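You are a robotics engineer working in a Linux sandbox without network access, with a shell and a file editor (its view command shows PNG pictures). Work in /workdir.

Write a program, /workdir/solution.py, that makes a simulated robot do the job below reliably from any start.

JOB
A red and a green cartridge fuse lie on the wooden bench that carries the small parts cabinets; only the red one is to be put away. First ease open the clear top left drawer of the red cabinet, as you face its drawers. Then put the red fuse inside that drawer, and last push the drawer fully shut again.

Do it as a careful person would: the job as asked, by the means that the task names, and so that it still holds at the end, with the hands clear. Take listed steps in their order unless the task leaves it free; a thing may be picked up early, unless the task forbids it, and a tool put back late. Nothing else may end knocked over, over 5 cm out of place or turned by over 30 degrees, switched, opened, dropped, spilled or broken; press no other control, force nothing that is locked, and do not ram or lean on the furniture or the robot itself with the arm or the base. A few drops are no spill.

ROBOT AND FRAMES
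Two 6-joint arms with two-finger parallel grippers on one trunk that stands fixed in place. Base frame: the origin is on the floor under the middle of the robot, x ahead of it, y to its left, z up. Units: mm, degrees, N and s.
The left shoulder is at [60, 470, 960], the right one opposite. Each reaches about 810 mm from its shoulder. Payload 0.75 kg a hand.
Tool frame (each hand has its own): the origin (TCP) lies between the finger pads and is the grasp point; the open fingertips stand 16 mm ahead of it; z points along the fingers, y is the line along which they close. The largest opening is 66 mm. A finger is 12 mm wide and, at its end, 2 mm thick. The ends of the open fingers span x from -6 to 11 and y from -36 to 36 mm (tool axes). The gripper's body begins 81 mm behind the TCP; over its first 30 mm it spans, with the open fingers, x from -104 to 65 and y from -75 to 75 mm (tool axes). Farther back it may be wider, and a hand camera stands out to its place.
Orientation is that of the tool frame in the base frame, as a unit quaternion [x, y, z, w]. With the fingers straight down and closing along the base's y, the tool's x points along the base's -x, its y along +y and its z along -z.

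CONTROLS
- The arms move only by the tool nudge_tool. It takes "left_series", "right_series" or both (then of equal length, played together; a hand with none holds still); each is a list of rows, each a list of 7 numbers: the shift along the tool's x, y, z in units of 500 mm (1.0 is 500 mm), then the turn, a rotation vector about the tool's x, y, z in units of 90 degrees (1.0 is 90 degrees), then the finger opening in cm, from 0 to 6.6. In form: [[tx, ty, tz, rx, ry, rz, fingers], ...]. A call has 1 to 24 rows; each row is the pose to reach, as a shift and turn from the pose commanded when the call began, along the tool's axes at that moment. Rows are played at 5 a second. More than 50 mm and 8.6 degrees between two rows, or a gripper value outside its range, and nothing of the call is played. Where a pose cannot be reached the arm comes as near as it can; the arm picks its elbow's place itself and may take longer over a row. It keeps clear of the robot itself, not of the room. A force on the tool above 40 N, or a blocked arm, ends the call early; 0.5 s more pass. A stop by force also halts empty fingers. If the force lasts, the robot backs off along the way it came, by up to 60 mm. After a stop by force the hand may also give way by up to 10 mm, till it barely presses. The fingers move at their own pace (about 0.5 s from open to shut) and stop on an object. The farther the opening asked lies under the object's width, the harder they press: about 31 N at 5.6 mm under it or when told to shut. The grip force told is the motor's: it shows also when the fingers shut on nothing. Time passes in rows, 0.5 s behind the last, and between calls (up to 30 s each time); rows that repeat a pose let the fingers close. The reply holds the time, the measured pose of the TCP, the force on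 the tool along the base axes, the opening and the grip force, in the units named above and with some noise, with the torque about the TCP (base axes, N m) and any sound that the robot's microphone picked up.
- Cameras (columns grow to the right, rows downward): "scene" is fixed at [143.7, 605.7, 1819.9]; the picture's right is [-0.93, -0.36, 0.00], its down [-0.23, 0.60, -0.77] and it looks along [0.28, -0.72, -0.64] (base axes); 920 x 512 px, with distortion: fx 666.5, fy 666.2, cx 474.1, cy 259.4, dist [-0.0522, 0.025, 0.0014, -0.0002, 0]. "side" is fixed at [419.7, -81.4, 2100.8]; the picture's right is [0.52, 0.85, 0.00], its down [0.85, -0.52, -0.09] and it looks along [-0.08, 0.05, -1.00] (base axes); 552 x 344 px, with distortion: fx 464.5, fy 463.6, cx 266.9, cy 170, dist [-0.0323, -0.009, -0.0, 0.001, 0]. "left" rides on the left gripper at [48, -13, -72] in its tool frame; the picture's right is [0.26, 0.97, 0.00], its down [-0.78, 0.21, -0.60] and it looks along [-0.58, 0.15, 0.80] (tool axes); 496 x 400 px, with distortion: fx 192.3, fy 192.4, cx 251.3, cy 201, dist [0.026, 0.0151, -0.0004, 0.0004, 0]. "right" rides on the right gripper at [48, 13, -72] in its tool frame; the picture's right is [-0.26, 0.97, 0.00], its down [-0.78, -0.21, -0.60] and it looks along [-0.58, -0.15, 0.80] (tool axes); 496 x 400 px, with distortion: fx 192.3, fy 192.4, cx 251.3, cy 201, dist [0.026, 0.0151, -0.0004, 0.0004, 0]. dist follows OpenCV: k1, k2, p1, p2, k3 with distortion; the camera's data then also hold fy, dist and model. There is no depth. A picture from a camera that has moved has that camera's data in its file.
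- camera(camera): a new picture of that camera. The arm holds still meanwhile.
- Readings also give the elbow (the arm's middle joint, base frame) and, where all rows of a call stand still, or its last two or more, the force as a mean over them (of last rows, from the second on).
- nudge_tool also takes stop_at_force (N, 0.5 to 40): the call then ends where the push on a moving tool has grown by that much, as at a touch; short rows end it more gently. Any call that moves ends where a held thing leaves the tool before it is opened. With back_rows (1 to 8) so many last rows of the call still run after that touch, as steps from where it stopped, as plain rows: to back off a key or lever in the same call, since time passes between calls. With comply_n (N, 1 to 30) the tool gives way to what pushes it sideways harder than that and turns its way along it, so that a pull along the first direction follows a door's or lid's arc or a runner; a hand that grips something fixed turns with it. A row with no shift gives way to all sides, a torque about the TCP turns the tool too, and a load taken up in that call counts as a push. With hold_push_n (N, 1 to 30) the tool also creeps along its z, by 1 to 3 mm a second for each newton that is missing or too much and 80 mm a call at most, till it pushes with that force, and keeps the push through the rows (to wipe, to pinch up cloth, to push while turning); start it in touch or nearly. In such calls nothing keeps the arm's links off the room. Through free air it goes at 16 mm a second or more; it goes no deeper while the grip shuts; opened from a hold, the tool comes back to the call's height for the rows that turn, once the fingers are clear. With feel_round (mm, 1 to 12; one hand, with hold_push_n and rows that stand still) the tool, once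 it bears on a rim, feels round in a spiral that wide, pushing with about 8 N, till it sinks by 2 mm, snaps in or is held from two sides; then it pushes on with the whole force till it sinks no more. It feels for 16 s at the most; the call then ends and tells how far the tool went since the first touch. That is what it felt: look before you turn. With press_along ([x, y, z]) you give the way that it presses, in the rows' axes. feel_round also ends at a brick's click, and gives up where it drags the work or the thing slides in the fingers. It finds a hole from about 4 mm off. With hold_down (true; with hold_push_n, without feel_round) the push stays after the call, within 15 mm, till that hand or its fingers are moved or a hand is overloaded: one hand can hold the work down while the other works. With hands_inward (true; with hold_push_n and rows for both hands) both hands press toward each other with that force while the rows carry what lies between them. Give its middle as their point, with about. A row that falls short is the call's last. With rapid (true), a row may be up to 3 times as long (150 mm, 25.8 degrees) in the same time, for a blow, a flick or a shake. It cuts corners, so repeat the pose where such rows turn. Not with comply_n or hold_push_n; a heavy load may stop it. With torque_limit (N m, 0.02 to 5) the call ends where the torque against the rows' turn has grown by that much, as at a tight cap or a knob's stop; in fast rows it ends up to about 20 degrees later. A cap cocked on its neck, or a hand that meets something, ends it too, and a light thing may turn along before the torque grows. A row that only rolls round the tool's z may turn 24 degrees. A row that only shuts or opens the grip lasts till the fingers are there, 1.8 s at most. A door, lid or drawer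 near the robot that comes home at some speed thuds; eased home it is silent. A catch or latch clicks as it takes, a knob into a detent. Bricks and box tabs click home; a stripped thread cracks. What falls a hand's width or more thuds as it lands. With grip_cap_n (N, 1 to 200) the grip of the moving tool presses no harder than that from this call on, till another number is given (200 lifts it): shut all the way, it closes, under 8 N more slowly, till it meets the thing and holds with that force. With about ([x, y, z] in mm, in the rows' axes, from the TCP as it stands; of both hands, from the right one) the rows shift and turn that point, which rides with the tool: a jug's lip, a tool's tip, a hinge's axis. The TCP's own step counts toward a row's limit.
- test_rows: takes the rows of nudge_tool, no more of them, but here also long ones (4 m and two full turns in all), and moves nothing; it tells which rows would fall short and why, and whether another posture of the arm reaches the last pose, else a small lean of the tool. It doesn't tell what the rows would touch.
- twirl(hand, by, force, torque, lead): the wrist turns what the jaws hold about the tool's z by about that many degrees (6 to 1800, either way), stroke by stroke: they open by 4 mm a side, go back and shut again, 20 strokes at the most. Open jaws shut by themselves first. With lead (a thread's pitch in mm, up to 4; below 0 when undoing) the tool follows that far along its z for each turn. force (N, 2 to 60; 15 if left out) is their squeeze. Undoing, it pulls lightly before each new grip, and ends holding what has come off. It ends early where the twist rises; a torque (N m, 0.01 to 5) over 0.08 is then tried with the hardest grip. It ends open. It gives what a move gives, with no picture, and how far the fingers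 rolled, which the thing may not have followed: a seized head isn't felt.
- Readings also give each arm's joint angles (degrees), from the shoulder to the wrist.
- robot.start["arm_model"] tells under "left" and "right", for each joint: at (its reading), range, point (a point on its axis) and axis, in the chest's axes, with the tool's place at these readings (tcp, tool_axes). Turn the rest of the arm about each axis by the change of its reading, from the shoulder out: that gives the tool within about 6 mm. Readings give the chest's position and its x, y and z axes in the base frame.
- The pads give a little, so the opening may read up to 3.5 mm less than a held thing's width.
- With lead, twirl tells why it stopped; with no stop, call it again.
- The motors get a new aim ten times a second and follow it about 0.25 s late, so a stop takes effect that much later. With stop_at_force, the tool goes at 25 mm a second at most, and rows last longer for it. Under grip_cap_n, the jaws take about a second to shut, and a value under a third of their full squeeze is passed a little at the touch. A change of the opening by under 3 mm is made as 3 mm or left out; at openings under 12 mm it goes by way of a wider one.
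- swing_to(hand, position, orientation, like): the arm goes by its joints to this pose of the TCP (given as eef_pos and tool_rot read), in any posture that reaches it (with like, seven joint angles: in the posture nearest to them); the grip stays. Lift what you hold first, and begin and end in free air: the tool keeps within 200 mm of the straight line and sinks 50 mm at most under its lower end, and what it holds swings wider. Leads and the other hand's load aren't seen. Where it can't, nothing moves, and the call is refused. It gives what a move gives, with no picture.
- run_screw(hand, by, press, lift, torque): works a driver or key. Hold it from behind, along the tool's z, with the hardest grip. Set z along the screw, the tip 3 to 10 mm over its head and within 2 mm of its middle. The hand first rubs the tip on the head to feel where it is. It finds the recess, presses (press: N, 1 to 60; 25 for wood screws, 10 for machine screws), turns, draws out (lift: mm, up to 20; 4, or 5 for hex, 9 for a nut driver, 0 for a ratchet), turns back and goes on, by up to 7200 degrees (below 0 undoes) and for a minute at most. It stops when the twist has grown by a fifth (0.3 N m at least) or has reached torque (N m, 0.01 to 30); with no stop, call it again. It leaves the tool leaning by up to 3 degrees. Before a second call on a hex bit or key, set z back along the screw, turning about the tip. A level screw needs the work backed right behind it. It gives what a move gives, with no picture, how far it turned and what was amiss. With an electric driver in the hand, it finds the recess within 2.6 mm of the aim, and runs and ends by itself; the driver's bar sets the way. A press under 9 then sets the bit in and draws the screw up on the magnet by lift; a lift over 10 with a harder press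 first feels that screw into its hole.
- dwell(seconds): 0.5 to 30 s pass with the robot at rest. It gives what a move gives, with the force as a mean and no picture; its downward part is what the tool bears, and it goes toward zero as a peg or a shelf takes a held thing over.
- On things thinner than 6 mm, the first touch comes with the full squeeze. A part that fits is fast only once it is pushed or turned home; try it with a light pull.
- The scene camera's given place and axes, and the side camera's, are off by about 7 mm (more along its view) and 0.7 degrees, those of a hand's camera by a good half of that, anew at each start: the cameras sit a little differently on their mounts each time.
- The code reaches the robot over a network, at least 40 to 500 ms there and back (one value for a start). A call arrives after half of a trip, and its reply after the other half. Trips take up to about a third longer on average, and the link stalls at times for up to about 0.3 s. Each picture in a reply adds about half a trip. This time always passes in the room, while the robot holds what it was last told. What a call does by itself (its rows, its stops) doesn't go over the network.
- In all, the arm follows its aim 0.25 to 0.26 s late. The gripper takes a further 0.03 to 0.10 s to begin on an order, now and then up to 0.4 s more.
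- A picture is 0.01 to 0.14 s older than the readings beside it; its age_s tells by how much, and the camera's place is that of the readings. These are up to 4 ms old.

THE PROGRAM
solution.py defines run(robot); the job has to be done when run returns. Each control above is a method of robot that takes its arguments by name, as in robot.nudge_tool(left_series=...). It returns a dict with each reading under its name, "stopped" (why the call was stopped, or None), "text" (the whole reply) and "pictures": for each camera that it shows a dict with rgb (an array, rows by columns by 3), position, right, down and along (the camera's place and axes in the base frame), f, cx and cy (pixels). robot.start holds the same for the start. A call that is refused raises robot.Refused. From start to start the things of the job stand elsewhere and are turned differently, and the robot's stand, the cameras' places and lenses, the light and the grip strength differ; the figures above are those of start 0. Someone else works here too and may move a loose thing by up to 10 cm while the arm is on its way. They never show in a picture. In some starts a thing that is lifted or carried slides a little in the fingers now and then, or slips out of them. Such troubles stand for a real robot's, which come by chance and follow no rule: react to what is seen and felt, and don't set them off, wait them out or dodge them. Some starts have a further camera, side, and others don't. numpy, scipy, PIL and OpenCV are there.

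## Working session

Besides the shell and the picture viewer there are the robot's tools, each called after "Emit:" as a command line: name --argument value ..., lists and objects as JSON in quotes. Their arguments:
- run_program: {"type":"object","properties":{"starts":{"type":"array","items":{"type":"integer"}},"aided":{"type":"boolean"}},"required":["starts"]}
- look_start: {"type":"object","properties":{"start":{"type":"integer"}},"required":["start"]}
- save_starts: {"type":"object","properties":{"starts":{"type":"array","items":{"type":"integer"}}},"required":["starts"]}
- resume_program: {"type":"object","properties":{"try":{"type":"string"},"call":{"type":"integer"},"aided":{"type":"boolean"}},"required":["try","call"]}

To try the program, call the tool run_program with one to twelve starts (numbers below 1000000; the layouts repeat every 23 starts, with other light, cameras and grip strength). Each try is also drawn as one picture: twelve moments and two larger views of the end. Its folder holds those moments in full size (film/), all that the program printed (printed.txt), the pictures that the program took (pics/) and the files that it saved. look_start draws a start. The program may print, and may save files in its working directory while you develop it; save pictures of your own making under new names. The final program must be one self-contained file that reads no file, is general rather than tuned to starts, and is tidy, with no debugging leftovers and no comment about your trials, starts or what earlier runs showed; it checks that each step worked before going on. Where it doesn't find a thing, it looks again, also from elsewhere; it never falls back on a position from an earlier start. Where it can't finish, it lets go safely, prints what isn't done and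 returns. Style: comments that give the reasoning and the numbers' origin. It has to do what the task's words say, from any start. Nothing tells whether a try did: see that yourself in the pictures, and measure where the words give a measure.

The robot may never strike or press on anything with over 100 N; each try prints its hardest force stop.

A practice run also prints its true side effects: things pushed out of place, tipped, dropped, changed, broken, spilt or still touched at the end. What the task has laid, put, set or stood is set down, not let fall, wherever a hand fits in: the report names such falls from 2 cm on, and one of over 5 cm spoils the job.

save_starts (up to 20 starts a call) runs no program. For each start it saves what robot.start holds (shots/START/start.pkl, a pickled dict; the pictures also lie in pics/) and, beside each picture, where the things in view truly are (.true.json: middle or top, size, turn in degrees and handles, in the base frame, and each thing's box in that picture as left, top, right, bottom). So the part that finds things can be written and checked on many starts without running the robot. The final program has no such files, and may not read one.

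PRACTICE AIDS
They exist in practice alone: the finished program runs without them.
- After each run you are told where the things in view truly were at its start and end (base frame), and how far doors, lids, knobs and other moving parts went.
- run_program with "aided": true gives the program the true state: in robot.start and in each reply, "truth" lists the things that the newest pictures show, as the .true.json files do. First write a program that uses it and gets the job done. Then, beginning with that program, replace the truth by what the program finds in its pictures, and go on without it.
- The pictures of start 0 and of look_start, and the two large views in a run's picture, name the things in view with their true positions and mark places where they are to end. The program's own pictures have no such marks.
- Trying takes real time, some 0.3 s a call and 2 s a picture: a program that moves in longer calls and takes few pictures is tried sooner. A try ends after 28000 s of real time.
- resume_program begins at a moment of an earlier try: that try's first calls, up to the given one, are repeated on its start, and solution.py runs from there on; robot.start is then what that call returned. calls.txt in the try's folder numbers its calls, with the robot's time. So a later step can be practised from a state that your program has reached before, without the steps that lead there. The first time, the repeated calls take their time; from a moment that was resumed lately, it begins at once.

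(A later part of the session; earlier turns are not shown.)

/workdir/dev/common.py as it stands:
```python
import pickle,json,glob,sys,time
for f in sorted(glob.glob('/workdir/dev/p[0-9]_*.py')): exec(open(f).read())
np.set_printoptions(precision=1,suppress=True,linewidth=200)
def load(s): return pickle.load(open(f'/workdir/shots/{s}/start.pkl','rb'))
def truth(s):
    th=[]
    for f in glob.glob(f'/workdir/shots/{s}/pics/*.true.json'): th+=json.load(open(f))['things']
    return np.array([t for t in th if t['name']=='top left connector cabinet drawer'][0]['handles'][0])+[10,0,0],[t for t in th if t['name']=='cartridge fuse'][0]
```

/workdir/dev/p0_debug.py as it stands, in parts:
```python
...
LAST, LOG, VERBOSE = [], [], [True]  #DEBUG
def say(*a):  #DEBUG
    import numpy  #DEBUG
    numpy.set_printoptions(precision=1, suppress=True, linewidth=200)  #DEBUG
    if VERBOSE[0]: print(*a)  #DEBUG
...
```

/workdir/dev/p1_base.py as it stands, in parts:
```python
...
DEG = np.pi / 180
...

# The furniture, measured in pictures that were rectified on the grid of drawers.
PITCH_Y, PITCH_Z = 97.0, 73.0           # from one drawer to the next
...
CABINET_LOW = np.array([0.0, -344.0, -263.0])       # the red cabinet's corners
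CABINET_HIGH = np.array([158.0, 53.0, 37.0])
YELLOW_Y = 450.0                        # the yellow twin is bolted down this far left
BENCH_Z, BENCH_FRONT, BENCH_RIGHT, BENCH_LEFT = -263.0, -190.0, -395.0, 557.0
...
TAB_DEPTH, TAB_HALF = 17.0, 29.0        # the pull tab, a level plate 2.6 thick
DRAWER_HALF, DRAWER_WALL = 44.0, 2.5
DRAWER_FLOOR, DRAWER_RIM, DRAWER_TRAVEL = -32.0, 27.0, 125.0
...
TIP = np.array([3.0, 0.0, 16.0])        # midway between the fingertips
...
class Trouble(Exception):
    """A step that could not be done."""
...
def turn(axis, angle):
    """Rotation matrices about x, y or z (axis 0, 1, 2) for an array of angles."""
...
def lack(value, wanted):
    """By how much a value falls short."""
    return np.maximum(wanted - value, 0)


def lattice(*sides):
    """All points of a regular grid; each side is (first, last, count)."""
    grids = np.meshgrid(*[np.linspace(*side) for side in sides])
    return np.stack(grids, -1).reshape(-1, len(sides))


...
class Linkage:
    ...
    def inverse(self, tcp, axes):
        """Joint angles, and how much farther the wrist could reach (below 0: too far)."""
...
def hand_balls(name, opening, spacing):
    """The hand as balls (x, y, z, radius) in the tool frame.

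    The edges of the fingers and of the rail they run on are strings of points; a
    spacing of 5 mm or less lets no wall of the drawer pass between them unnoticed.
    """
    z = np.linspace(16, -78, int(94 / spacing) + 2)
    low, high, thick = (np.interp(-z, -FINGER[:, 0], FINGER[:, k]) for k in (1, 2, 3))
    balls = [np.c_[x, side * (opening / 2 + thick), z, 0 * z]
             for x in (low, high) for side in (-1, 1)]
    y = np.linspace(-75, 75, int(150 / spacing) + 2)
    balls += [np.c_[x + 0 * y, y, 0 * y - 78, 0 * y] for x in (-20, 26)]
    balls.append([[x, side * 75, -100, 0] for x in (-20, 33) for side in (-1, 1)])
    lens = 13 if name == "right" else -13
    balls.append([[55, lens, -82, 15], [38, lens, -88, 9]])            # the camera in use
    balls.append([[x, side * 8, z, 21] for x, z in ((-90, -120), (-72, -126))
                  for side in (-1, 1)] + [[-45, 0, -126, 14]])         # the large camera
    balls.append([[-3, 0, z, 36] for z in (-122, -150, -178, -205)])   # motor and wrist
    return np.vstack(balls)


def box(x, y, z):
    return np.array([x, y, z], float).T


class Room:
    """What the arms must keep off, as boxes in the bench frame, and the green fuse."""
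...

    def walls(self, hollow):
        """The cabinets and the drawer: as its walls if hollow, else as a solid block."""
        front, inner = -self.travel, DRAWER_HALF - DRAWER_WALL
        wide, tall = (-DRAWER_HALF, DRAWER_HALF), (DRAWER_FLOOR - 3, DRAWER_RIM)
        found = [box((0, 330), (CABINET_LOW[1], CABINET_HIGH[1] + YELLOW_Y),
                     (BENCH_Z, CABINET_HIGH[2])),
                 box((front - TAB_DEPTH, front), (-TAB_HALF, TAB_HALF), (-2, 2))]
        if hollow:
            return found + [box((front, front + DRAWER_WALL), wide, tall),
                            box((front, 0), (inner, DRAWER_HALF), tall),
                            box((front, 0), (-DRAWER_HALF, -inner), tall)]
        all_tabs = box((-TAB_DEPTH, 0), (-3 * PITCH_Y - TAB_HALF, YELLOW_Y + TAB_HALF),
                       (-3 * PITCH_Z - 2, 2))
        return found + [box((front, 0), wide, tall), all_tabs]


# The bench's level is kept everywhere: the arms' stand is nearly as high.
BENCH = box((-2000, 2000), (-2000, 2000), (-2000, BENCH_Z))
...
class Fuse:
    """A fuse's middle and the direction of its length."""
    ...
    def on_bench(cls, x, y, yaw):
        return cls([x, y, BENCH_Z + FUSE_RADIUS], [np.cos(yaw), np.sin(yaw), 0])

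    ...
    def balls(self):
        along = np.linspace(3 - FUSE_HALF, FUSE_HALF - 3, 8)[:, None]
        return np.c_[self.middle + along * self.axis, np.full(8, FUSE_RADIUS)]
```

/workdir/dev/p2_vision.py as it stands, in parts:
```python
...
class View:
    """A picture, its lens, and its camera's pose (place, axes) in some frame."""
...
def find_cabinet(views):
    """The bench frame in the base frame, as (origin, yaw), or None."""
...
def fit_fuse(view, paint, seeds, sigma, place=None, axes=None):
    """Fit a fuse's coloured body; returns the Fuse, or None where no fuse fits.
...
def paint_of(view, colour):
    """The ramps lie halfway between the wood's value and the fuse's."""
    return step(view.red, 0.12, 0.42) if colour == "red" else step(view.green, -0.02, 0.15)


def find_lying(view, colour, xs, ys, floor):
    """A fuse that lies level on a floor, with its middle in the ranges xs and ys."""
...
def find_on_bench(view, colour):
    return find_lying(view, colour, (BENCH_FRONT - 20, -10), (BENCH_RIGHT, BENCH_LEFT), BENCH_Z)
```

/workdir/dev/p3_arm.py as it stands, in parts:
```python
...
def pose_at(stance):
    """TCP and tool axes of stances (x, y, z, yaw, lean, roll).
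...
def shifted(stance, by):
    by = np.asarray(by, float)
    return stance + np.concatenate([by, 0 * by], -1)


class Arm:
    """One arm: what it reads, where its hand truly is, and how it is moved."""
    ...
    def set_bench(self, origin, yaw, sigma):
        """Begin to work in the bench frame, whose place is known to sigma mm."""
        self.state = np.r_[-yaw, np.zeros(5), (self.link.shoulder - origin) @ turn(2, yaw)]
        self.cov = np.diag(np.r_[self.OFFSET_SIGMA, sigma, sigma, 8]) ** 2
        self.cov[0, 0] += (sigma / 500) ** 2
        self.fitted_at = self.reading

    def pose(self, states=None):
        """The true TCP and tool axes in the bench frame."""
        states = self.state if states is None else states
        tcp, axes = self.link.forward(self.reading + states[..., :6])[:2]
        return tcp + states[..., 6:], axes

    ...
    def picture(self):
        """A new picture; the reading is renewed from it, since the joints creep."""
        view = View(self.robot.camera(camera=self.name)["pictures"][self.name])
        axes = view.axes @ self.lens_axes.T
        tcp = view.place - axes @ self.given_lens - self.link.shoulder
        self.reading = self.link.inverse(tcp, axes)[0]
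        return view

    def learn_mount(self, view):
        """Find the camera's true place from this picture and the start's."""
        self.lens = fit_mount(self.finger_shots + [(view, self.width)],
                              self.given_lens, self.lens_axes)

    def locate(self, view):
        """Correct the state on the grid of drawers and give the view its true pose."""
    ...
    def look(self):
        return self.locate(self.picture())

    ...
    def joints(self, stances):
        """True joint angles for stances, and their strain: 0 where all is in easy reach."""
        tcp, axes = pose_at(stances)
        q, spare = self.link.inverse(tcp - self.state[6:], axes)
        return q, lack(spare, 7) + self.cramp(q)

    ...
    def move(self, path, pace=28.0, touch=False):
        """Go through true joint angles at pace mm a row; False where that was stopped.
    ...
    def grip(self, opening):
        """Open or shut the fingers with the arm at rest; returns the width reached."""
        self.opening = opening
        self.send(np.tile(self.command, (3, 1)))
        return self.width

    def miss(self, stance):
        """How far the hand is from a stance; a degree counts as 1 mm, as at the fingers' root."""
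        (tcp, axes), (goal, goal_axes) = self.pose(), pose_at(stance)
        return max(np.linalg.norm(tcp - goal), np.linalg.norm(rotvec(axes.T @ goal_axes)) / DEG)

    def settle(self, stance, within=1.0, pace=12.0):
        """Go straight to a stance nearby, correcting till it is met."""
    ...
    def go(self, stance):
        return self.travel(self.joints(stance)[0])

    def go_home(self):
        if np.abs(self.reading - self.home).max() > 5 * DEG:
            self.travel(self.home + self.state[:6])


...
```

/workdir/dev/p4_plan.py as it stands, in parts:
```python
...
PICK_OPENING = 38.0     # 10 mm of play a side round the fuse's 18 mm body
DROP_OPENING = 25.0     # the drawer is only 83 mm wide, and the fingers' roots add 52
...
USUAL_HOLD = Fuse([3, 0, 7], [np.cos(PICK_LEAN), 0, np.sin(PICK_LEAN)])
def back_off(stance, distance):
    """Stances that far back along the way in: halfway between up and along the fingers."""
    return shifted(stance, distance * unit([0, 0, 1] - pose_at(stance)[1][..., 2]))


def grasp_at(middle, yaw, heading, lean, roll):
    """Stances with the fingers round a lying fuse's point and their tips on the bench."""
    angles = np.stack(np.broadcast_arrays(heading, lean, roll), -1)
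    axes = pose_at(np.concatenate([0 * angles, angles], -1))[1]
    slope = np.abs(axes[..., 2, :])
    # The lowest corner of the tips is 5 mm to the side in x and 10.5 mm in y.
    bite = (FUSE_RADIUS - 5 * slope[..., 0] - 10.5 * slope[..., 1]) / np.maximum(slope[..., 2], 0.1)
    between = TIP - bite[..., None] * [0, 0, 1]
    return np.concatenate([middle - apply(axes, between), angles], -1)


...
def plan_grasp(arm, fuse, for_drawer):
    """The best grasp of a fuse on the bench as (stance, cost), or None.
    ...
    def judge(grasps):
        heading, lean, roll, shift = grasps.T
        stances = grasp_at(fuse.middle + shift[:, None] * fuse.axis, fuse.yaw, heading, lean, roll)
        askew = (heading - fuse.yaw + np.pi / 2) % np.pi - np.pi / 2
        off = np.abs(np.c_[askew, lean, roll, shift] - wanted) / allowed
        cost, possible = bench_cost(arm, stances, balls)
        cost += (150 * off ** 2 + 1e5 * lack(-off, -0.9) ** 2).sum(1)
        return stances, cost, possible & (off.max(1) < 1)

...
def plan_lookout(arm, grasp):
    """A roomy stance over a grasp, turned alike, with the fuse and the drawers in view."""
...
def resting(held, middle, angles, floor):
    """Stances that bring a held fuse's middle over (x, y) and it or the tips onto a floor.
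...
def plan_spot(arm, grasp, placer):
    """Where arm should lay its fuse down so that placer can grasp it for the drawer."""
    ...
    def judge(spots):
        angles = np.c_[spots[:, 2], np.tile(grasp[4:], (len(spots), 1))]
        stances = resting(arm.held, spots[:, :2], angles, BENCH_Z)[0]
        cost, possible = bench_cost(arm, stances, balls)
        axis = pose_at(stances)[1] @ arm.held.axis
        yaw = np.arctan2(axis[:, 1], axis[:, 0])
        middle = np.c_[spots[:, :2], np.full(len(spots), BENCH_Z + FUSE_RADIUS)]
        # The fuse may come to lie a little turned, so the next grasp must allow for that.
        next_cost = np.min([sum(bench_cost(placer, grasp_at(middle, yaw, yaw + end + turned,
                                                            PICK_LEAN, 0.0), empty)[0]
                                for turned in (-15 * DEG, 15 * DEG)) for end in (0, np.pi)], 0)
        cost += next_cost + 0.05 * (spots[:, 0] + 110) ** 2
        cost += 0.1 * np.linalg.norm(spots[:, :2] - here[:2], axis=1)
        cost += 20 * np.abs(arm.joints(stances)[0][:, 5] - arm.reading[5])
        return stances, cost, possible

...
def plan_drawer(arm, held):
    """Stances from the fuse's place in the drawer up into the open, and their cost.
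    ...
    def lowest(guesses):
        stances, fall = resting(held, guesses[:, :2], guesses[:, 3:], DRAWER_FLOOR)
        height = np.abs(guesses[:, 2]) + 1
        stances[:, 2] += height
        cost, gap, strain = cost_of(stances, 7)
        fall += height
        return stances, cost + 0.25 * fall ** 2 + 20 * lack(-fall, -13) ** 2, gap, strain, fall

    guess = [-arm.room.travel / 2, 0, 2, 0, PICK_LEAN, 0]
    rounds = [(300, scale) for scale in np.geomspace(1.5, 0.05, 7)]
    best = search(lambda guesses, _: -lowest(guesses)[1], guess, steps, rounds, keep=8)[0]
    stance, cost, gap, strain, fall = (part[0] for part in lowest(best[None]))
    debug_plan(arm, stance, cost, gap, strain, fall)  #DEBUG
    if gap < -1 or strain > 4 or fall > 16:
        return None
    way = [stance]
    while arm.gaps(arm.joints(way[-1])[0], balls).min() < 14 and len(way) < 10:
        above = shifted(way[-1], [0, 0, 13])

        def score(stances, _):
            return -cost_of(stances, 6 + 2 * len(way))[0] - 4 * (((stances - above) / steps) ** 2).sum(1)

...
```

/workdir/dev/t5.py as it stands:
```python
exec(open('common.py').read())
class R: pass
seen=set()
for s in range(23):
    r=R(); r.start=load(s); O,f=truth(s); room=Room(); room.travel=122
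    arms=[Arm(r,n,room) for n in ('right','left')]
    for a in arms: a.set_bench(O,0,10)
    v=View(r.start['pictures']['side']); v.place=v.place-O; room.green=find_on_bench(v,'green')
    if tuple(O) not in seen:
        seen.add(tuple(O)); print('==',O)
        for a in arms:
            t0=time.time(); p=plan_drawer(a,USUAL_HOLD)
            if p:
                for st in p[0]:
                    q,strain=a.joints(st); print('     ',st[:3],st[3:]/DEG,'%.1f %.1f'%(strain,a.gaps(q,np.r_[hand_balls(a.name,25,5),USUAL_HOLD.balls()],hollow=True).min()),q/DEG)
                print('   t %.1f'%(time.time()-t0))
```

```bash
cd /workdir/dev; python - <<'E'
s=open('p1_base.py').read()
a=s.index("    def walls(self"); b=s.index("# The bench's level")
s=s[:a]+'''    def walls(self, hollow):
        """The cabinets and the drawer: as its walls if hollow, else as a solid block."""
        front, inner = -self.travel, DRAWER_HALF - DRAWER_WALL
        tab, tall = front - TAB_DEPTH, (DRAWER_FLOOR - 3, DRAWER_RIM)
        cabinets = box((0, 330), (CABINET_LOW[1], CABINET_HIGH[1] + YELLOW_Y),
                       (BENCH_Z, CABINET_HIGH[2]))
        if hollow:
            # The walls are thickened outward, so that none fits between two balls.
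            return [cabinets, box((tab, front + DRAWER_WALL), (-60, 60), tall),
                    box((tab, 0), (inner, 60), tall), box((tab, 0), (-60, -inner), tall)]
        all_tabs = box((-TAB_DEPTH, 0), (-3 * PITCH_Y - TAB_HALF, YELLOW_Y + TAB_HALF),
                       (-3 * PITCH_Z - 2, 2))
        return [cabinets, all_tabs, box((front, 0), (-DRAWER_HALF, DRAWER_HALF), tall),
                box((tab, front), (-TAB_HALF, TAB_HALF), (-2, 2))]


'''+s[b:]
s=s.replace('''    The edges of the fingers and of the rail they run on are strings of points; a
    spacing of 5 mm or less lets no wall of the drawer pass between them unnoticed.
''','''    The edges of the fingers and of the rail they run on are strings of points, with
    the given spacing.
''')
open('p1_base.py','w').write(s)
E
python t5.py | cut -c1-120
```

```text
== [ 540.  -55. 1123.]
  drawer plan right [-57.9   1.1 -14.7] [ 1.1 36.3  0.4] cost 37 gap 2.9 strain 0.0 fall 3.4
      [-57.9   1.1 -14.7] [ 1.1 36.3  0.4] 0.0 2.9 [  53.6  -39.8   17.6  -27.8   88.1 -132.4]
      [-59.2   0.8  -1.7] [ 0.8 38.6  1.2] 0.0 2.5 [  54.2  -41.4   18.7  -29.4   86.9 -131.4]
      [-63.6   1.3  11.3] [ 1.2 39.3  2.3] 0.0 5.2 [  54.6  -42.1   17.7  -29.3   87.3 -131.6]
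      [-65.8   1.8  24.3] [ 1.9 41.4  2.7] 0.0 11.7 [  55.1  -43.5   18.6  -30.7   86.  -131.6]
      [-66.8   1.9  37.3] [ 2.6 43.5  3.1] 0.0 14.9 [  55.6  -44.4   18.5  -31.8   85.1 -132. ]
      [-67.2   1.3  50.3] [ 3.4 45.1  3.7] 0.0 18.7 [  55.7  -45.    17.6  -32.3   84.7 -132.7]
      [-67.    1.   63.3] [ 4.3 47.7  3.8] 0.0 28.1 [  56.1  -46.1   18.3  -33.9   83.  -133.1]
   t 0.1
  drawer plan left [-91.1   0.8  -8.1] [ -4.   55.2 -13.3] cost 1174 gap -8.0 strain 0.6 fall 12.4
== [ 490.   -5. 1123.]
  drawer plan right [-58.6   3.5  -9.7] [ 2.4 38.8  4.8] cost 64 gap 1.3 strain 0.2 fall 8.7
      [-58.6   3.5  -9.7] [ 2.4 38.8  4.8] 0.2 1.3 [  61.3  -39.5   17.2  -30.2   86.8 -124.7]
      [-61.4   4.5   3.3] [ 2.1 39.9  6.9] 0.1 2.6 [  61.6  -40.7   17.3  -30.5   86.  -123.4]
      [-65.4   5.3  16.3] [ 3.2 41.   7.7] 0.5 6.1 [  62.1  -41.6   16.8  -30.7   85.8 -124.1]
      [-67.2   4.3  29.3] [ 3.9 42.9  8.1] 0.2 12.6 [  62.5  -42.7   17.2  -32.    85.1 -124.3]
      [-66.6   4.3  42.3] [ 5.4 45.3  8.3] 0.0 15.5 [  62.8  -44.    17.8  -33.2   83.3 -125.2]
      [-66.1   4.3  55.3] [ 6.4 47.4  9. ] 0.1 21.7 [  63.   -44.6   17.3  -34.1   82.4 -125.7]
      [-67.5   4.2  68.3] [ 7.  49.9  9.4] 0.0 31.4 [  63.6  -45.5   17.6  -36.    81.3 -125.5]
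   t 0.1
  drawer plan left [-58.6  -5.9  -6.5] [-4.3 40.9 -6.3] cost 88 gap 1.2 strain 0.6 fall 12.2
      [-58.6  -5.9  -6.5] [-4.3 40.9 -6.3] 0.6 1.2 [-62.  -39.   16.7  30.8  84.1 124.7]
      [-60.6  -6.3   6.5] [-3.6 43.4 -7.6] 0.1 3.2 [-62.8 -40.2  17.4  33.   83.1 122.7]
      [-62.2  -7.1  19.5] [-3.7 46.  -8.2] 0.0 7.2 [-63.5 -40.9  17.4  35.3  82.2 121.8]
      [-64.1  -6.7  32.5] [-4.4 47.6 -8.9] 0.2 12.3 [-63.9 -41.8  17.2  36.1  81.7 122.1]
      [-66.7  -6.5  45.5] [-5.9 49.2 -9.3] 0.0 17.7 [-64.2 -43.3  18.   36.7  80.4 122.8]
      [-69.3  -6.7  58.5] [ -6.6  50.9 -10.4] 0.0 22.6 [-64.6 -44.2  18.   37.4  79.6 122.7]
      [-69.9  -6.1  71.5] [ -7.5  53.  -10.5] 0.2 31.8 [-65.  -44.6  17.2  38.7  79.  123.4]
   t 0.1
== [ 540. -255. 1123.]
  drawer plan right [-58.2  -0.1 -14.8] [ 0.  36.2 -0. ] cost 35 gap 2.9 strain 0.0 fall 3.3
      [-58.2  -0.1 -14.8] [ 0.  36.2 -0. ] 0.0 2.9 [  35.3  -76.3   74.   -22.5   63.3 -139.8]
      [-59.   -0.5  -1.8] [-0.8 29.9  0.3] 0.0 4.1 [  33.8  -72.9   64.9  -16.9   73.3 -144.1]
      [-60.4  -0.5  11.2] [-1.  27.2  0.2] 0.0 9.4 [  33.3  -71.1   59.1  -15.    79.2 -145.9]
      [-62.2  -0.5  24.2] [-1.2 27.2  0.4] 0.0 12.2 [  33.4  -70.8   56.1  -14.9   81.8 -146.2]
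      [-63.6  -0.7  37.2] [-1.  27.2  0.6] 0.0 13.6 [  33.3  -70.3   52.9  -14.6   84.3 -147. ]
      [-65.5  -0.6  50.2] [-0.8 26.7  0.3] 0.0 15.6 [  33.5  -69.2   48.6  -14.4   88.  -148. ]
      [-65.5  -0.6  63.2] [-0.8 26.7  0.3] 0.0 18.9 [  33.5  -67.9   44.1  -14.4   91.  -148.8]
      [-65.5  -0.6  76.2] [-0.8 26.7  0.3] 0.0 26.7 [  33.5  -66.3   39.1  -14.4   94.4 -149.7]
   t 0.1
  drawer plan left [-79.    7.4  -9.1] [-16.1  57.6  -4.9] cost 93209 gap 50.4 strain 152.6 fall 11.7
== [ 540.   -5. 1123.]
  drawer plan right [-55.6   4.8  -6.1] [ 6.1 48.1  2.8] cost 271 gap -0.2 strain 2.5 fall 13.5
      [-55.6   4.8  -6.1] [ 6.1 48.1  2.8] 2.5 -0.2 [  58.2  -35.8   14.   -35.4   78.4 -130.1]
      [-58.1   6.2   6.9] [ 5.6 49.9  5.7] 0.5 1.8 [  58.6  -38.1   16.8  -36.2   75.9 -126.8]
      [-65.3   6.8  19.9] [ 7.4 50.2  6. ] 0.2 4.6 [  58.9  -39.7   17.2  -35.3   75.8 -128.4]
      [-66.8   6.6  32.9] [ 7.2 52.7  6.3] 0.0 11.7 [  59.6  -40.5   17.5  -37.7   75.  -127.3]
      [-67.4   6.5  45.9] [ 7.6 55.   7.1] 0.0 17.1 [  59.9  -41.6   18.1  -39.2   73.6 -126.6]
      [-68.5   6.3  58.9] [ 8.1 57.   7.5] 0.0 22.4 [  60.2  -42.3   17.9  -40.3   72.7 -126.6]
      [-69.    6.2  71.9] [ 9.5 58.9  7.6] 0.0 31.1 [  60.3  -43.1   17.8  -40.9   71.5 -127.5]
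   t 0.1
  drawer plan left [-59.9  -3.4  -4.8] [-4.9 47.9 -5.6] cost 547 gap -1.8 strain 5.1 fall 14.7
== [ 490.  -55. 1123.]
  drawer plan right [-58.   -1.7 -13.6] [-3.3 34.6  1.7] cost 36 gap 3.0 strain 0.0 fall 4.3
      [-58.   -1.7 -13.6] [-3.3 34.6  1.7] 0.0 3.0 [  58.1  -48.9   32.9  -29.2   86.9 -121.5]
      [-60.3  -2.1  -0.6] [-4.2 30.2  1.5] 0.0 4.4 [  57.1  -43.2   18.5  -25.7   97.1 -125.6]
      [-61.9  -1.8  12.4] [-4.4 32.6  2.1] 0.1 8.2 [  57.9  -43.6   17.4  -27.8   97.2 -125.3]
      [-64.3  -1.5  25.4] [-3.9 35.3  2.2] 0.0 13.0 [  58.9  -44.7   17.7  -30.2   96.3 -125.4]
      [-66.1  -1.3  38.4] [-3.1 37.6  2.7] 0.0 14.6 [  59.6  -45.8   17.9  -31.9   95.4 -125.8]
      [-66.5  -1.4  51.4] [-2.6 40.   3.3] 0.2 17.1 [  60.2  -46.3   17.2  -33.6   94.7 -126.2]
      [-69.9  -1.8  64.4] [-2.  42.3  3.6] 0.1 28.0 [  61.1  -47.4   17.4  -35.5   94.  -126.5]
   t 0.1
  drawer plan left [-89.7  -5.3 -10.8] [-7.5 54.  -5.1] cost 1032 gap -7.6 strain 0.0 fall 9.5
== [ 540.   45. 1123.]
  drawer plan right [-91.4  -0.1  -7.8] [ 4.2 60.5  1.6] cost 992 gap -7.3 strain 1.2 fall 13.3
  drawer plan left [-58.   -5.1 -13.2] [-3.8 36.6 -3. ] cost 45 gap 2.7 strain 0.5 fall 5.0
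      [-58.   -5.1 -13.2] [-3.8 36.6 -3. ] 0.5 2.7 [-53.7 -39.4  16.8  25.5  85.7 133.4]
      [-59.4  -5.1  -0.2] [-3.9 38.7 -3.8] 0.0 3.1 [-54.2 -40.8  17.6  26.8  84.5 132.7]
      [-68.   -5.   12.8] [-5.3 39.1 -3.4] 0.3 6.2 [-54.9 -41.9  17.   26.9  85.6 134.1]
      [-69.1  -4.6  25.8] [-6.1 41.2 -3.7] 0.0 12.4 [-55.3 -43.3  17.8  28.   84.3 134.5]
      [-68.8  -4.8  38.8] [-6.1 43.7 -4.3] 0.0 13.8 [-55.8 -43.9  17.5  29.6  83.3 134. ]
      [-69.1  -4.7  51.8] [-6.5 45.9 -4.9] 0.1 19.4 [-56.1 -44.7  17.3  30.9  82.3 133.9]
      [-70.4  -4.3  64.8] [-7.3 48.1 -5.2] 0.0 27.5 [-56.5 -46.   18.   32.   80.9 134.2]
   t 0.2
== [ 540. -105. 1123.]
  drawer plan right [-57.5  -4.6 -12.7] [-6.9 33.4  2.3] cost 35 gap 3.0 strain 0.0 fall 5.1
      [-57.5  -4.6 -12.7] [-6.9 33.4  2.3] 0.0 3.0 [  49.6  -50.9   35.5  -26.3   84.4 -125.2]
      [-60.5  -4.    0.3] [-8.2 30.   2.6] 0.0 5.0 [  49.   -46.9   24.7  -23.5   92.6 -127.3]
      [-61.3  -3.4  13.3] [-8.7 30.2  2.7] 0.1 9.7 [  49.2  -44.2   17.3  -24.1   96.9 -128.6]
      [-64.3  -3.1  26.3] [-8.7 32.5  3.3] 0.0 13.7 [  50.1  -45.4   17.5  -25.9   96.3 -128.1]
      [-66.1  -3.   39.3] [-7.8 34.7  3.7] 0.2 15.1 [  50.8  -46.2   17.2  -27.4   95.7 -128.8]
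      [-67.   -3.3  52.3] [-7.5 37.4  4.2] 0.0 17.6 [  51.5  -47.3   17.5  -29.5   94.6 -128.6]
      [-69.5  -3.6  65.3] [-6.9 39.6  4.6] 0.0 27.2 [  52.2  -48.3   17.6  -31.1   93.8 -129. ]
   t 0.1
  drawer plan left [-88.3   4.9  -5.8] [-13.9  65.2  -1. ] cost 3561 gap -8.4 strain 18.0 fall 15.9
== [ 590.  -55. 1123.]
  drawer plan right [-55.5   4.2  -6.3] [ 4.6 45.8  2.5] cost 141 gap 0.9 strain 0.7 fall 13.0
      [-55.5   4.2  -6.3] [ 4.6 45.8  2.5] 0.7 0.9 [  50.4  -37.8   16.6  -30.4   76.5 -135.4]
      [-57.7   5.    6.7] [ 4.3 48.1  3. ] 0.0 3.1 [  51.1  -39.1   17.7  -32.4   75.2 -133.9]
      [-64.2   4.8  19.7] [ 5.8 48.2  3.1] 0.3 5.9 [  51.3  -40.2   17.   -31.5   76.  -135.8]
      [-67.4   4.8  32.7] [ 6.5 50.   3.4] 0.0 14.0 [  51.8  -41.7   18.   -32.5   74.9 -135.8]
      [-68.1   4.3  45.7] [ 6.8 51.9  3.6] 0.0 16.4 [  52.   -42.3   17.5  -33.5   74.4 -135.9]
      [-68.5   4.1  58.7] [ 7.9 53.8  3.7] 0.1 22.8 [  52.1  -43.1   17.4  -34.    73.3 -136.9]
      [-68.2   4.1  71.7] [ 8.  56.3  4.6] 0.0 32.1 [  52.4  -44.    17.7  -35.5   71.6 -135.8]
   t 0.1
  drawer plan left [-89.6   7.4  -8.9] [-21.5  57.6   2.7] cost 1829 gap -7.5 strain 0.7 fall 11.8
```

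```bash
cd /workdir/dev; python - <<'E'
s=open('p4_plan.py').read()
s=s.replace("20 * lack(-fall, -13) ** 2","12 * lack(-fall, -14) ** 2")
s=s.replace("if gap < -1 or strain > 4 or fall > 16:","if gap < -2.5 or strain > 5 or fall > 30:")
s=s.replace("def grasp_at(middle, yaw, heading","def grasp_at(middle, heading").replace("fuse.axis, fuse.yaw, heading, lean, roll)","fuse.axis, heading, lean, roll)").replace("grasp_at(middle, yaw, yaw + end","grasp_at(middle, yaw + end")
s=s.replace('''        return stances, cost, possible & (off.max(1) < 1)''','''        cost += 15 * np.abs(arm.joints(stances)[0][:, 5] - arm.reading[5])     # spares turning
        return stances, cost, possible & (off.max(1) < 1)''')
open('p4_plan.py','w').write(s)
E
cat > p5_job.py <<'E'
# ---------------------------------------------------------------- the job

TAB_OPENING = 30.0      # the tips clear the tab by 13 mm and stay within the drawer's front
LOOK_OPENING = 20.0     # nearly shut fingers hide the least of the picture
PULL = DRAWER_TRAVEL - 3


def survey_stance(x, y, z):
    """The hand leans forward so that its camera sees the bench and the drawers above it."""
    return np.array([x, y, z, np.pi, -28 * DEG, 0])


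class Job:
    def __init__(self, robot):
        self.robot, self.room = robot, Room()
        self.arms = [Arm(robot, name, self.room) for name in ("right", "left")]
        self.fixed = [name for name in ("side", "scene") if name in robot.start["pictures"]]
        self.awake, self.placer, self.fuse = [], None, None
        self.left_to_do = ["open the drawer", "put the red fuse into it", "shut it"]

    def do(self):
        self.find_bench()
        self.choose_placer()
        for step_ in (self.open_drawer, self.stow_fuse, self.shut_drawer):
            say("==", step_.__name__)  #DEBUG
            step_()
            self.left_to_do.pop(0)

    # ------------------------------------------------------------ finding things

    def find_bench(self):
        """Find the red cabinet, roughly in all pictures and then on its grid of drawers."""
        views = [View(self.robot.start["pictures"][name]) for name in self.fixed]
        for aside in (200, 380):
            for arm in self.arms:
                # This pose reaches less far ahead than the hand does at the start.
                stance = survey_stance(280, np.sign(arm.link.shoulder[1]) * aside, 1230)
                arm.opening = LOOK_OPENING
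                arm.move(arm.joints(stance)[0])
                view = arm.picture()
                arm.learn_mount(view)
                found = find_cabinet(views + [view])
                say("cabinet", found, "lens", arm.lens - arm.given_lens)  #DEBUG
                if found is not None:
                    arm.set_bench(*found, 25)
                    arm.locate(view)
                    if arm.located:
                        return self.share_bench(arm, view)
                    arm.set_bench(np.zeros(3), 0, 0)
                arm.move(arm.home)
        raise Trouble("the red cabinet was not found")

    def share_bench(self, arm, view):
        self.yaw = -arm.state[0]
        self.origin = arm.link.shoulder - turn(2, self.yaw) @ arm.state[6:]
        say("origin", self.origin, self.yaw / DEG)  #DEBUG
        self.other(arm).set_bench(self.origin, self.yaw, 15)
        self.awake.append(arm)
        self.note_fuses(view)

    def other(self, arm):
        return self.arms[arm is self.arms[0]]

    def use(self, arm):
        """Clear the other arm away; an arm's first task is to find its own true pose."""
        self.other(arm).go_home()
        if arm not in self.awake:
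            arm.opening = LOOK_OPENING
            arm.go(survey_stance(-260, arm.state[7] - np.sign(arm.link.shoulder[1]) * 270, 105))
            arm.learn_mount(arm.picture())
            self.fix(arm)
            self.awake.append(arm)

    def fix(self, arm):
        """Look till the hand's true pose is known; a failed look is tried from higher up."""
        for _ in range(3):
            view = arm.look()
            if arm.located:
                return view
            tcp, axes = arm.pose()
            arm.move(arm.link.inverse(tcp + [-15, 0, 8] - arm.state[6:], axes)[0], 12)
        raise Trouble("the %s hand can't make out the drawers" % arm.name)

    def note_fuses(self, view):
        self.room.green = find_on_bench(view, "green") or self.room.green
        self.fuse = find_on_bench(view, "red")
        say("  fuse", self.fuse and (self.fuse.middle, round(self.fuse.yaw / DEG)), LAST[-1:], "green", self.room.green and self.room.green.middle)  #DEBUG

    def seek_fuse(self):
        """Find the red fuse on the bench, from the fixed cameras or else from the hands."""
        for name in self.fixed:
            view = View(self.robot.camera(camera=name)["pictures"][name])
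            view.place = (view.place - self.origin) @ turn(2, self.yaw)
            view.axes = turn(2, -self.yaw) @ view.axes
            self.note_fuses(view)
            if self.fuse:
                return
        for arm in (self.placer, self.other(self.placer)):
            self.use(arm)
            for inward in (330, 170, 0):
                arm.opening = LOOK_OPENING
                y = arm.state[7] - np.sign(arm.link.shoulder[1]) * inward
                arm.go(survey_stance(-270, y, 60))
                self.note_fuses(arm.look())
                if self.fuse:
                    return
        raise Trouble("the red fuse was not found")

    def choose_placer(self):
        """The arm that fits into the open drawer best also opens and shuts it."""
        self.room.travel = PULL
        plans = [plan_drawer(arm, USUAL_HOLD) for arm in self.arms]
        self.room.travel = 0.0
        if not any(plans):
            raise Trouble("neither arm reaches into the drawer")
        self.placer = self.arms[np.argmin([plan[1] if plan else np.inf for plan in plans])]

    # ------------------------------------------------------------ the drawer

    def tab_line(self, *outs):
        """Stances with the fingers over and under the tab of a drawer that is so far out.

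        The tips stand 4 mm before the drawer's front. The camera is on the left, where
        it sees most of the red cabinet, unless that cramps the wrist.
        """
        def line(roll, outs):
            return np.array([[-TIP[2] - 4 - out, 0, 0, 0, 90 * DEG, roll] for out in outs])

        roll = min((-90 * DEG, 90 * DEG),
                   key=lambda roll: self.placer.joints(line(roll, (0, 90, 180)))[1].sum())
        return line(roll, outs)

    def come_to_tab(self):
        """Bring the open fingers squarely in front of the tab."""
        arm = self.placer
        self.use(arm)
        far, near = self.tab_line(self.room.travel + 55, self.room.travel + 25)
        arm.opening = TAB_OPENING
        for _ in range(3):
            arm.go(far)
            self.fix(arm)
            if arm.settle(near, 2.0):
                self.fix(arm)
                if arm.settle(near, 1.5):
                    return
        raise Trouble("the hand can't be brought to the drawer's tab")

    def slide_to(self, out, pace):
        """Move along the drawer's runners; returns how far out the hand has got."""
        arm = self.placer

        def now():
            return -TIP[2] - 4 - arm.pose()[0][0]

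        outs = np.linspace(now(), out, 2 + int(abs(out - now()) / 20))[1:]
        arm.move(arm.joints(self.tab_line(*outs))[0], pace, touch=True)
        return now()

    def open_drawer(self):
        arm = self.placer
        for _ in range(3):
            self.come_to_tab()
            arm.settle(self.tab_line(0)[0], 1.5, 8)
            # The tab reads 2.6 mm between the fingers, and nothing reads 0.
            if 1.2 < arm.grip(0) < 6:
                start = -TIP[2] - 4 - arm.pose()[0][0]
                travel = self.slide_to(start + PULL - 10, 7) - start
                aim = PULL
                for _ in range(3):
                    travel = self.slide_to(start + aim, 3) - start
                    say("  travel", travel, arm.width)  #DEBUG
                    if travel > PULL - 1.5 or arm.width < 1.2:
                        break
                    aim += min(PULL - travel, 4)
                held = arm.width > 1.2
                self.room.travel = min(travel, DRAWER_TRAVEL)
                arm.grip(TAB_OPENING)
                self.slide_to(travel + 40, 12)
                if held and travel > PULL - 6:
                    return
                self.shut_drawer()      # only a shut drawer's place is known for sure
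            else:
                arm.grip(TAB_OPENING)
                self.slide_to(40, 12)
        raise Trouble("the drawer could not be pulled open")

    def shut_drawer(self):
        """Push the front with both fingertips, at last by 15 mm a second, till it stalls."""
        arm = self.placer
        self.come_to_tab()
        self.slide_to(20, 7)
        arm.look()
        # The tips touch a shut drawer's front at -4; the soft arm turns the excess into a push.
        for aim in (-10, -14, -18):
            reached = self.slide_to(aim, 3)
            say("  push", aim, reached)  #DEBUG
            if reached > aim + 3:
                break
        arm.look()
        gap = -TIP[2] - arm.pose()[0][0]
        say("  gap", gap)  #DEBUG
        self.room.travel = max(gap, 0)
        self.slide_to(self.room.travel + 50, 10)
        if gap > 4:
            raise Trouble("the drawer stops %.0f mm short of shut" % gap)

    # ------------------------------------------------------------ the fuse

    def stow_fuse(self):
        """Bring the fuse into the drawer, by way of a better spot on the bench if need be."""
        for _ in range(12):
            if self.fuse is None:
                self.seek_fuse()
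            arm, for_drawer = self.placer, True
            plan = plan_grasp(arm, self.fuse, True)
            if plan is None:
                options = [(plan_grasp(arm, self.fuse, False), arm) for arm in self.arms]
                options = [option for option in options if option[0]]
                if not options:
                    raise Trouble("the red fuse lies where no hand can take it")
                (plan, arm), for_drawer = min(options, key=lambda option: option[0][1]), False
            say("= pick", arm.name, for_drawer, plan[0][:3], plan[0][3:] / DEG, round(plan[1]))  #DEBUG
            self.use(arm)
            grasp = self.pick(arm, plan[0], for_drawer)
            if grasp is None:
                continue
            if for_drawer and self.put_in_drawer(arm):
                return
            if arm.held is not None:
                self.put_on_bench(arm, grasp)
        raise Trouble("the red fuse could not be brought into the drawer")

    def pick(self, arm, grasp, for_drawer):
        """Take the fuse off the bench; returns the grasp used, or None to plan anew."""
        arm.opening = PICK_OPENING
        arm.go(plan_lookout(arm, grasp))
        # Someone may move the fuse, so it is looked at until the hand is right over it.
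        for _ in range(5):
            self.note_fuses(arm.look())
            plan = self.fuse and plan_grasp(arm, self.fuse, for_drawer)
            if not plan:
                return None
            grasp = plan[0]
            say("  grasp", grasp[:3], grasp[3:] / DEG)  #DEBUG
            if arm.miss(back_off(grasp, 45)) < 15:
                break
            arm.go(back_off(grasp, 45))
        else:
            return None
        self.fuse = None
        if not arm.settle(back_off(grasp, 26), 1.5):
            return None
        self.land(arm, grasp)
        width = arm.grip(0)
        say("  gripped", width, arm.pose()[0] - grasp[:3])  #DEBUG
        if not 12 < width < 32:
            arm.grip(PICK_OPENING)
        else:
            tcp, axes = arm.pose()
            arm.held = Fuse(USUAL_HOLD.middle, np.array([np.cos(grasp[3]), np.sin(grasp[3]), 0]) @ axes)
        arm.move(arm.joints(np.array([back_off(grasp, d) for d in (20, 56)]))[0], 12)
        return grasp if arm.held is not None and self.check_hold(arm, arm.look()) else None

    def land(self, arm, stance):
        """Come down on the bench; aimed 4 mm too low, the soft arm bears on it with 2 N."""
        way = np.array([back_off(stance, 12), shifted(stance, [0, 0, -4])])
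        arm.move(arm.joints(way)[0], 6, touch=True)

    def check_hold(self, arm, view):
        """Whether the fuse is still in the hand; notes how it sits there now."""
        if arm.width < 10:
            arm.held = None
            return False
        x, y, z = arm.held.axis * np.sign(arm.held.axis[0])
        seed = np.array([[*arm.held.middle, np.arctan2(y, x), np.arcsin(z)]])
        seeds = seed + lattice((-16, 16, 9), (0, 0, 1), (-12, 12, 7), (0, 0, 1), (-0.3, 0.3, 5))
        seen = fit_fuse(view, paint_of(view, "red"), seeds, np.array([15, 2, 10, 8 * DEG, 15 * DEG]),
                        arm.lens, arm.lens_axes)
        say("  hold", arm.width, seen and (seen.middle, seen.axis * 57), LAST[-1:])  #DEBUG
        arm.held = seen or arm.held
        return True

    def put_on_bench(self, arm, grasp):
        stance = plan_spot(arm, grasp, self.placer)
        if stance is None:
            stance = grasp
        say("= relay to", stance[:3], stance[3:] / DEG)  #DEBUG
        arm.go(plan_lookout(arm, stance))
        view = arm.look()
        if not self.check_hold(arm, view):
            return
        tcp, axes = pose_at(stance)
        middle = tcp + axes @ arm.held.middle
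        stance = resting(arm.held, middle[None, :2], stance[None, 3:], BENCH_Z)[0][0]
        arm.go(back_off(stance, 45))
        arm.settle(back_off(stance, 26), 2.0)
        self.land(arm, stance)
        arm.grip(PICK_OPENING)
        arm.held = None
        arm.move(arm.joints(np.array([back_off(stance, d) for d in (20, 56)]))[0], 12)
        self.note_fuses(arm.look())

    def put_in_drawer(self, arm):
        """Lay the held fuse into the drawer; returns whether it is seen lying there."""
        plan = plan_drawer(arm, arm.held)
        if plan is None:
            return False
        arm.go(plan[0][-1])
        view = self.fix(arm)
        if not self.check_hold(arm, view):
            return self.in_drawer(view)
        plan = plan_drawer(arm, arm.held)
        if plan is None:
            return False
        way = plan[0]
        arm.settle(way[-1], 2.0)
        # With the fuse at the rim there is still room to correct; below it there is none.
        arm.move(arm.joints(way[-2:1:-1])[0], 8)
        self.check_hold(arm, arm.look())
        arm.settle(way[2], 1.0, 8)
        arm.move(arm.joints(way[1::-1])[0], 5, touch=True)
        say("  down", arm.pose()[0] - way[0][:3])  #DEBUG
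        arm.look()  #DEBUG
        arm.grip(DROP_OPENING)
        arm.held = None
        arm.move(arm.joints(way[1:])[0], 7)
        return self.in_drawer(arm.look())

    def in_drawer(self, view):
        lying = find_lying(view, "red", (-self.room.travel, 0), (-35, 35), DRAWER_FLOOR)
        say("  in drawer", lying and (lying.middle, round(lying.yaw / DEG)), LAST[-1:])  #DEBUG
        return lying is not None

    def clear_away(self):
        for arm in self.arms:
            arm.go_home()


def run(robot):
    job = Job(robot)
    try:
        job.do()
        job.clear_away()
    except (Trouble, robot.Refused) as why:
        print("Stopped: %s. Not done: %s." % (why, ", ".join(job.left_to_do) or "parking the arms"))
    finally:  #DEBUG
        pickle.dump(LOG, open("log.pkl", "wb"))  #DEBUG
E
cat > build.sh <<'E'
#!/bin/bash
cd /workdir/dev
if [ "$1" = final ]; then cat p1_base.py p2_vision.py p3_arm.py p4_plan.py p5_job.py | grep -v '#DEBUG' > ../solution.py
else cat p1_base.py p0_debug.py p2_vision.py p3_arm.py p4_plan.py p5_job.py > ../solution.py; fi
python -m py_compile ../solution.py && wc -l ../solution.py
E
chmod +x build.sh; ./build.sh
cat > t6.py <<'E'
exec(open('common.py').read())
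VERBOSE[0]=False
class R: pass
for s in range(23):
    r=R(); r.start=load(s); O,f=truth(s); j=Job(r); room=j.room
    for a in j.arms: a.set_bench(O,0,10)
    v=View(r.start['pictures']['side']); v.place=v.place-O; room.green=find_on_bench(v,'green')
    j.choose_placer(); room.travel=122
    j.placer.reading=j.placer.joints(j.tab_line(160)[0])[0]
    fu=Fuse.on_bench(*(np.array(f['centre'])-O)[:2],f['yaw']*DEG)
    t0=time.time(); out=[]
    p=plan_grasp(j.placer,fu,True)
    if p: out+=['direct',p[0][3:]/DEG,round(p[1]),'q',j.placer.joints(p[0])[0]/DEG]
    else:
        for a in j.arms:
            p=plan_grasp(a,fu,False)
            if p:
                ax=pose_at(p[0])[1]; a.held=Fuse((fu.middle-p[0][:3])@ax,np.array([np.cos(p[0][3]),np.sin(p[0][3]),0])@ax); a.reading=a.joints(p[0])[0]
                sp=plan_spot(a,p[0],j.placer); a.held=None
                out+=[a.name,p[0][3:]/DEG,round(p[1]),'->',sp is not None and (sp[:2],round(sp[3]/DEG))]
    print(s,O[:2],j.placer.name,'roll',round(j.tab_line(0)[0][5]/DEG),fu.middle[:2],round(f['yaw']),'g',room.green and room.green.middle[:2].round(),*out,'%.1f'%(time.time()-t0))
E
python t6.py
```

```text
1334 ../solution.py
0 [540. -55.] right roll -90 [-120.   32.] -157 g [-106.  235.] direct [23.1 39.6 -0.2] 13 q [  59.1  -47.7   79.7  -44.6   32.4 -111. ] 0.1
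1 [540. -55.] right roll -90 [-104.  219.] 145 g [-94. 302.] left [328.2  23.1   1.3] 46 -> (array([-116.,   -4.]), 327) 0.2
2 [540. -55.] right roll -90 [-92.  -7.] -166 g None direct [14.  39.9 -0.1] 15 q [  55.7  -48.5   81.3  -47.8   35.2 -103.7] 0.0
3 [490.  -5.] right roll 90 [-141.  178.] 104 g [-100.  376.] right [ 91.2  30.  -13.6] 105 -> (array([-115.2,   -6. ]), 75) left [104.6  17.8  -1.6] 7 -> (array([-119.2,  126.3]), 34) 0.3
4 [490.  -5.] right roll 90 [-150.  -55.] 26 g [-100.  155.] direct [25.9 40.4  0. ] 29 q [ 65.8 -59.   99.9 -58.9  28.9 -92.1] 0.1
5 [ 540. -255.] right roll -90 [-78. 332.] 77 g [-96. 456.] direct [ 76.4  41.6 -10.2] 241 q [ 50.5 -32.8  53.1  20.1  29.6 136.4] 0.0
6 [540. -55.] right roll -90 [-54. -27.] 158 g [-99. 135.] direct [338.  40.   0.] 19 q [ 55.6 -34.6  55.6 -43.3  66.2 -85.2] 0.1
7 [540.  -5.] right roll 90 [-146.  133.] 64 g [-38. 283.] direct [65.  42.   3.1] 64 q [ 58.9 -31.4  50.3  13.   30.  166.2] 0.0
8 [490.  -5.] right roll 90 [-146.  356.] 29 g [-101.  406.] left [29.4 25.  -0.2] 24 -> (array([-115.5,  103.7]), 20) 0.2
9 [540.  -5.] right roll 90 [-125.   -1.] -22 g [-104.  151.] direct [-22.   40.2   0.1] 26 q [ 66.  -27.1  41.2 -41.3  78.  -82.2] 0.0
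10 [490.  -5.] right roll 90 [-117.   30.] 70 g [-106.  207.] direct [70. 40.  0.] 32 q [ 54.1 -48.6  81.4  29.8  20.8 139.5] 0.0
11 [490. -55.] right roll -90 [-166.  224.] -54 g [-93. 397.] right [114.9  27.9 -14. ] 136 -> (array([-118.4,   35.9]), 75) left [126.6  19.4  -0.8] 1 -> (array([-117.2,  178.3]), 40) 0.5
12 [490.  -5.] right roll 90 [-76.  41.] 11 g [-98. 177.] direct [11. 40.  0.] 31 q [  65.3  -35.3   56.9  -42.3   50.9 -103.4] 0.0
13 [490.  -5.] right roll 90 [-88. 167.] 170 g [-94. 408.] right [368.5  38.6  22.5] 203 -> (array([-122.3,   92. ]), 19) left [351.5  26.2   0.8] 33 -> (array([-114.9,   24.4]), 349) 0.3
14 [540.  45.] left roll -90 [-59. -57.] -73 g [-100.  114.] right [-53.   29.8  21.8] 178 -> (array([-114.7,  -39.6]), 319) left [-70.1  39.1  20.5] 146 -> (array([-115.8,  205.1]), 288) 0.3
15 [540. -55.] right roll -90 [-144.   27.] 72 g [-103.  235.] direct [72.  40.4  0.3] 72 q [ 46.6 -52.4  88.5  45.9  23.1 116.9] 0.1
16 [ 540. -105.] right roll -90 [-100.   29.] 41 g [-49. 271.] direct [41.  40.1 -0.1] 0 q [  47.8  -55.    92.8  -20.1   13.1 -155.3] 0.0
17 [590. -55.] right roll 90 [-126.  -55.] -15 g [-94. 193.] direct [-15.   40.1   0.1] 27 q [ 55.4 -44.3  73.7 -47.3  55.6 -83.5] 0.0
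18 [540. -55.] right roll -90 [-136.   83.] 154 g [-89. 179.] direct [334.6  39.6   4.3] 43 q [ 68.3 -19.3  25.8 -40.   84.2 -80.3] 0.0
19 [590. -55.] right roll 90 [-172.  247.] 93 g [-100.  414.] right [ 87.4  42.1 -21.7] 178 -> (array([-122. ,  -85.1]), 75) left [93.8 19.8 -0.2] 10 -> (array([-110.6,  148.2]), 49) 0.3
20 [490.  -5.] right roll 90 [-106.  -22.] -1 g [-101.  130.] direct [-1. 40.  0.] 27 q [ 67.  -43.7  72.6 -47.1  54.5 -85.8] 0.0
21 [540. -55.] right roll -90 [-136. -105.] -130 g [-94. 110.] direct [50.  38.3  2.8] 86 q [ 37.5 -66.7 111.1  50.5  12.9 122. ] 0.0
22 [540. -55.] right roll -90 [-44. 105.] 56 g [-114.  243.] right [ 43.2  41.9 -11. ] 107 -> (array([-120.3,   67.5]), 50) left [ 43.2  36.3 -16.9] 141 -> (array([-121.7,   79.9]), 26) 0.3
```

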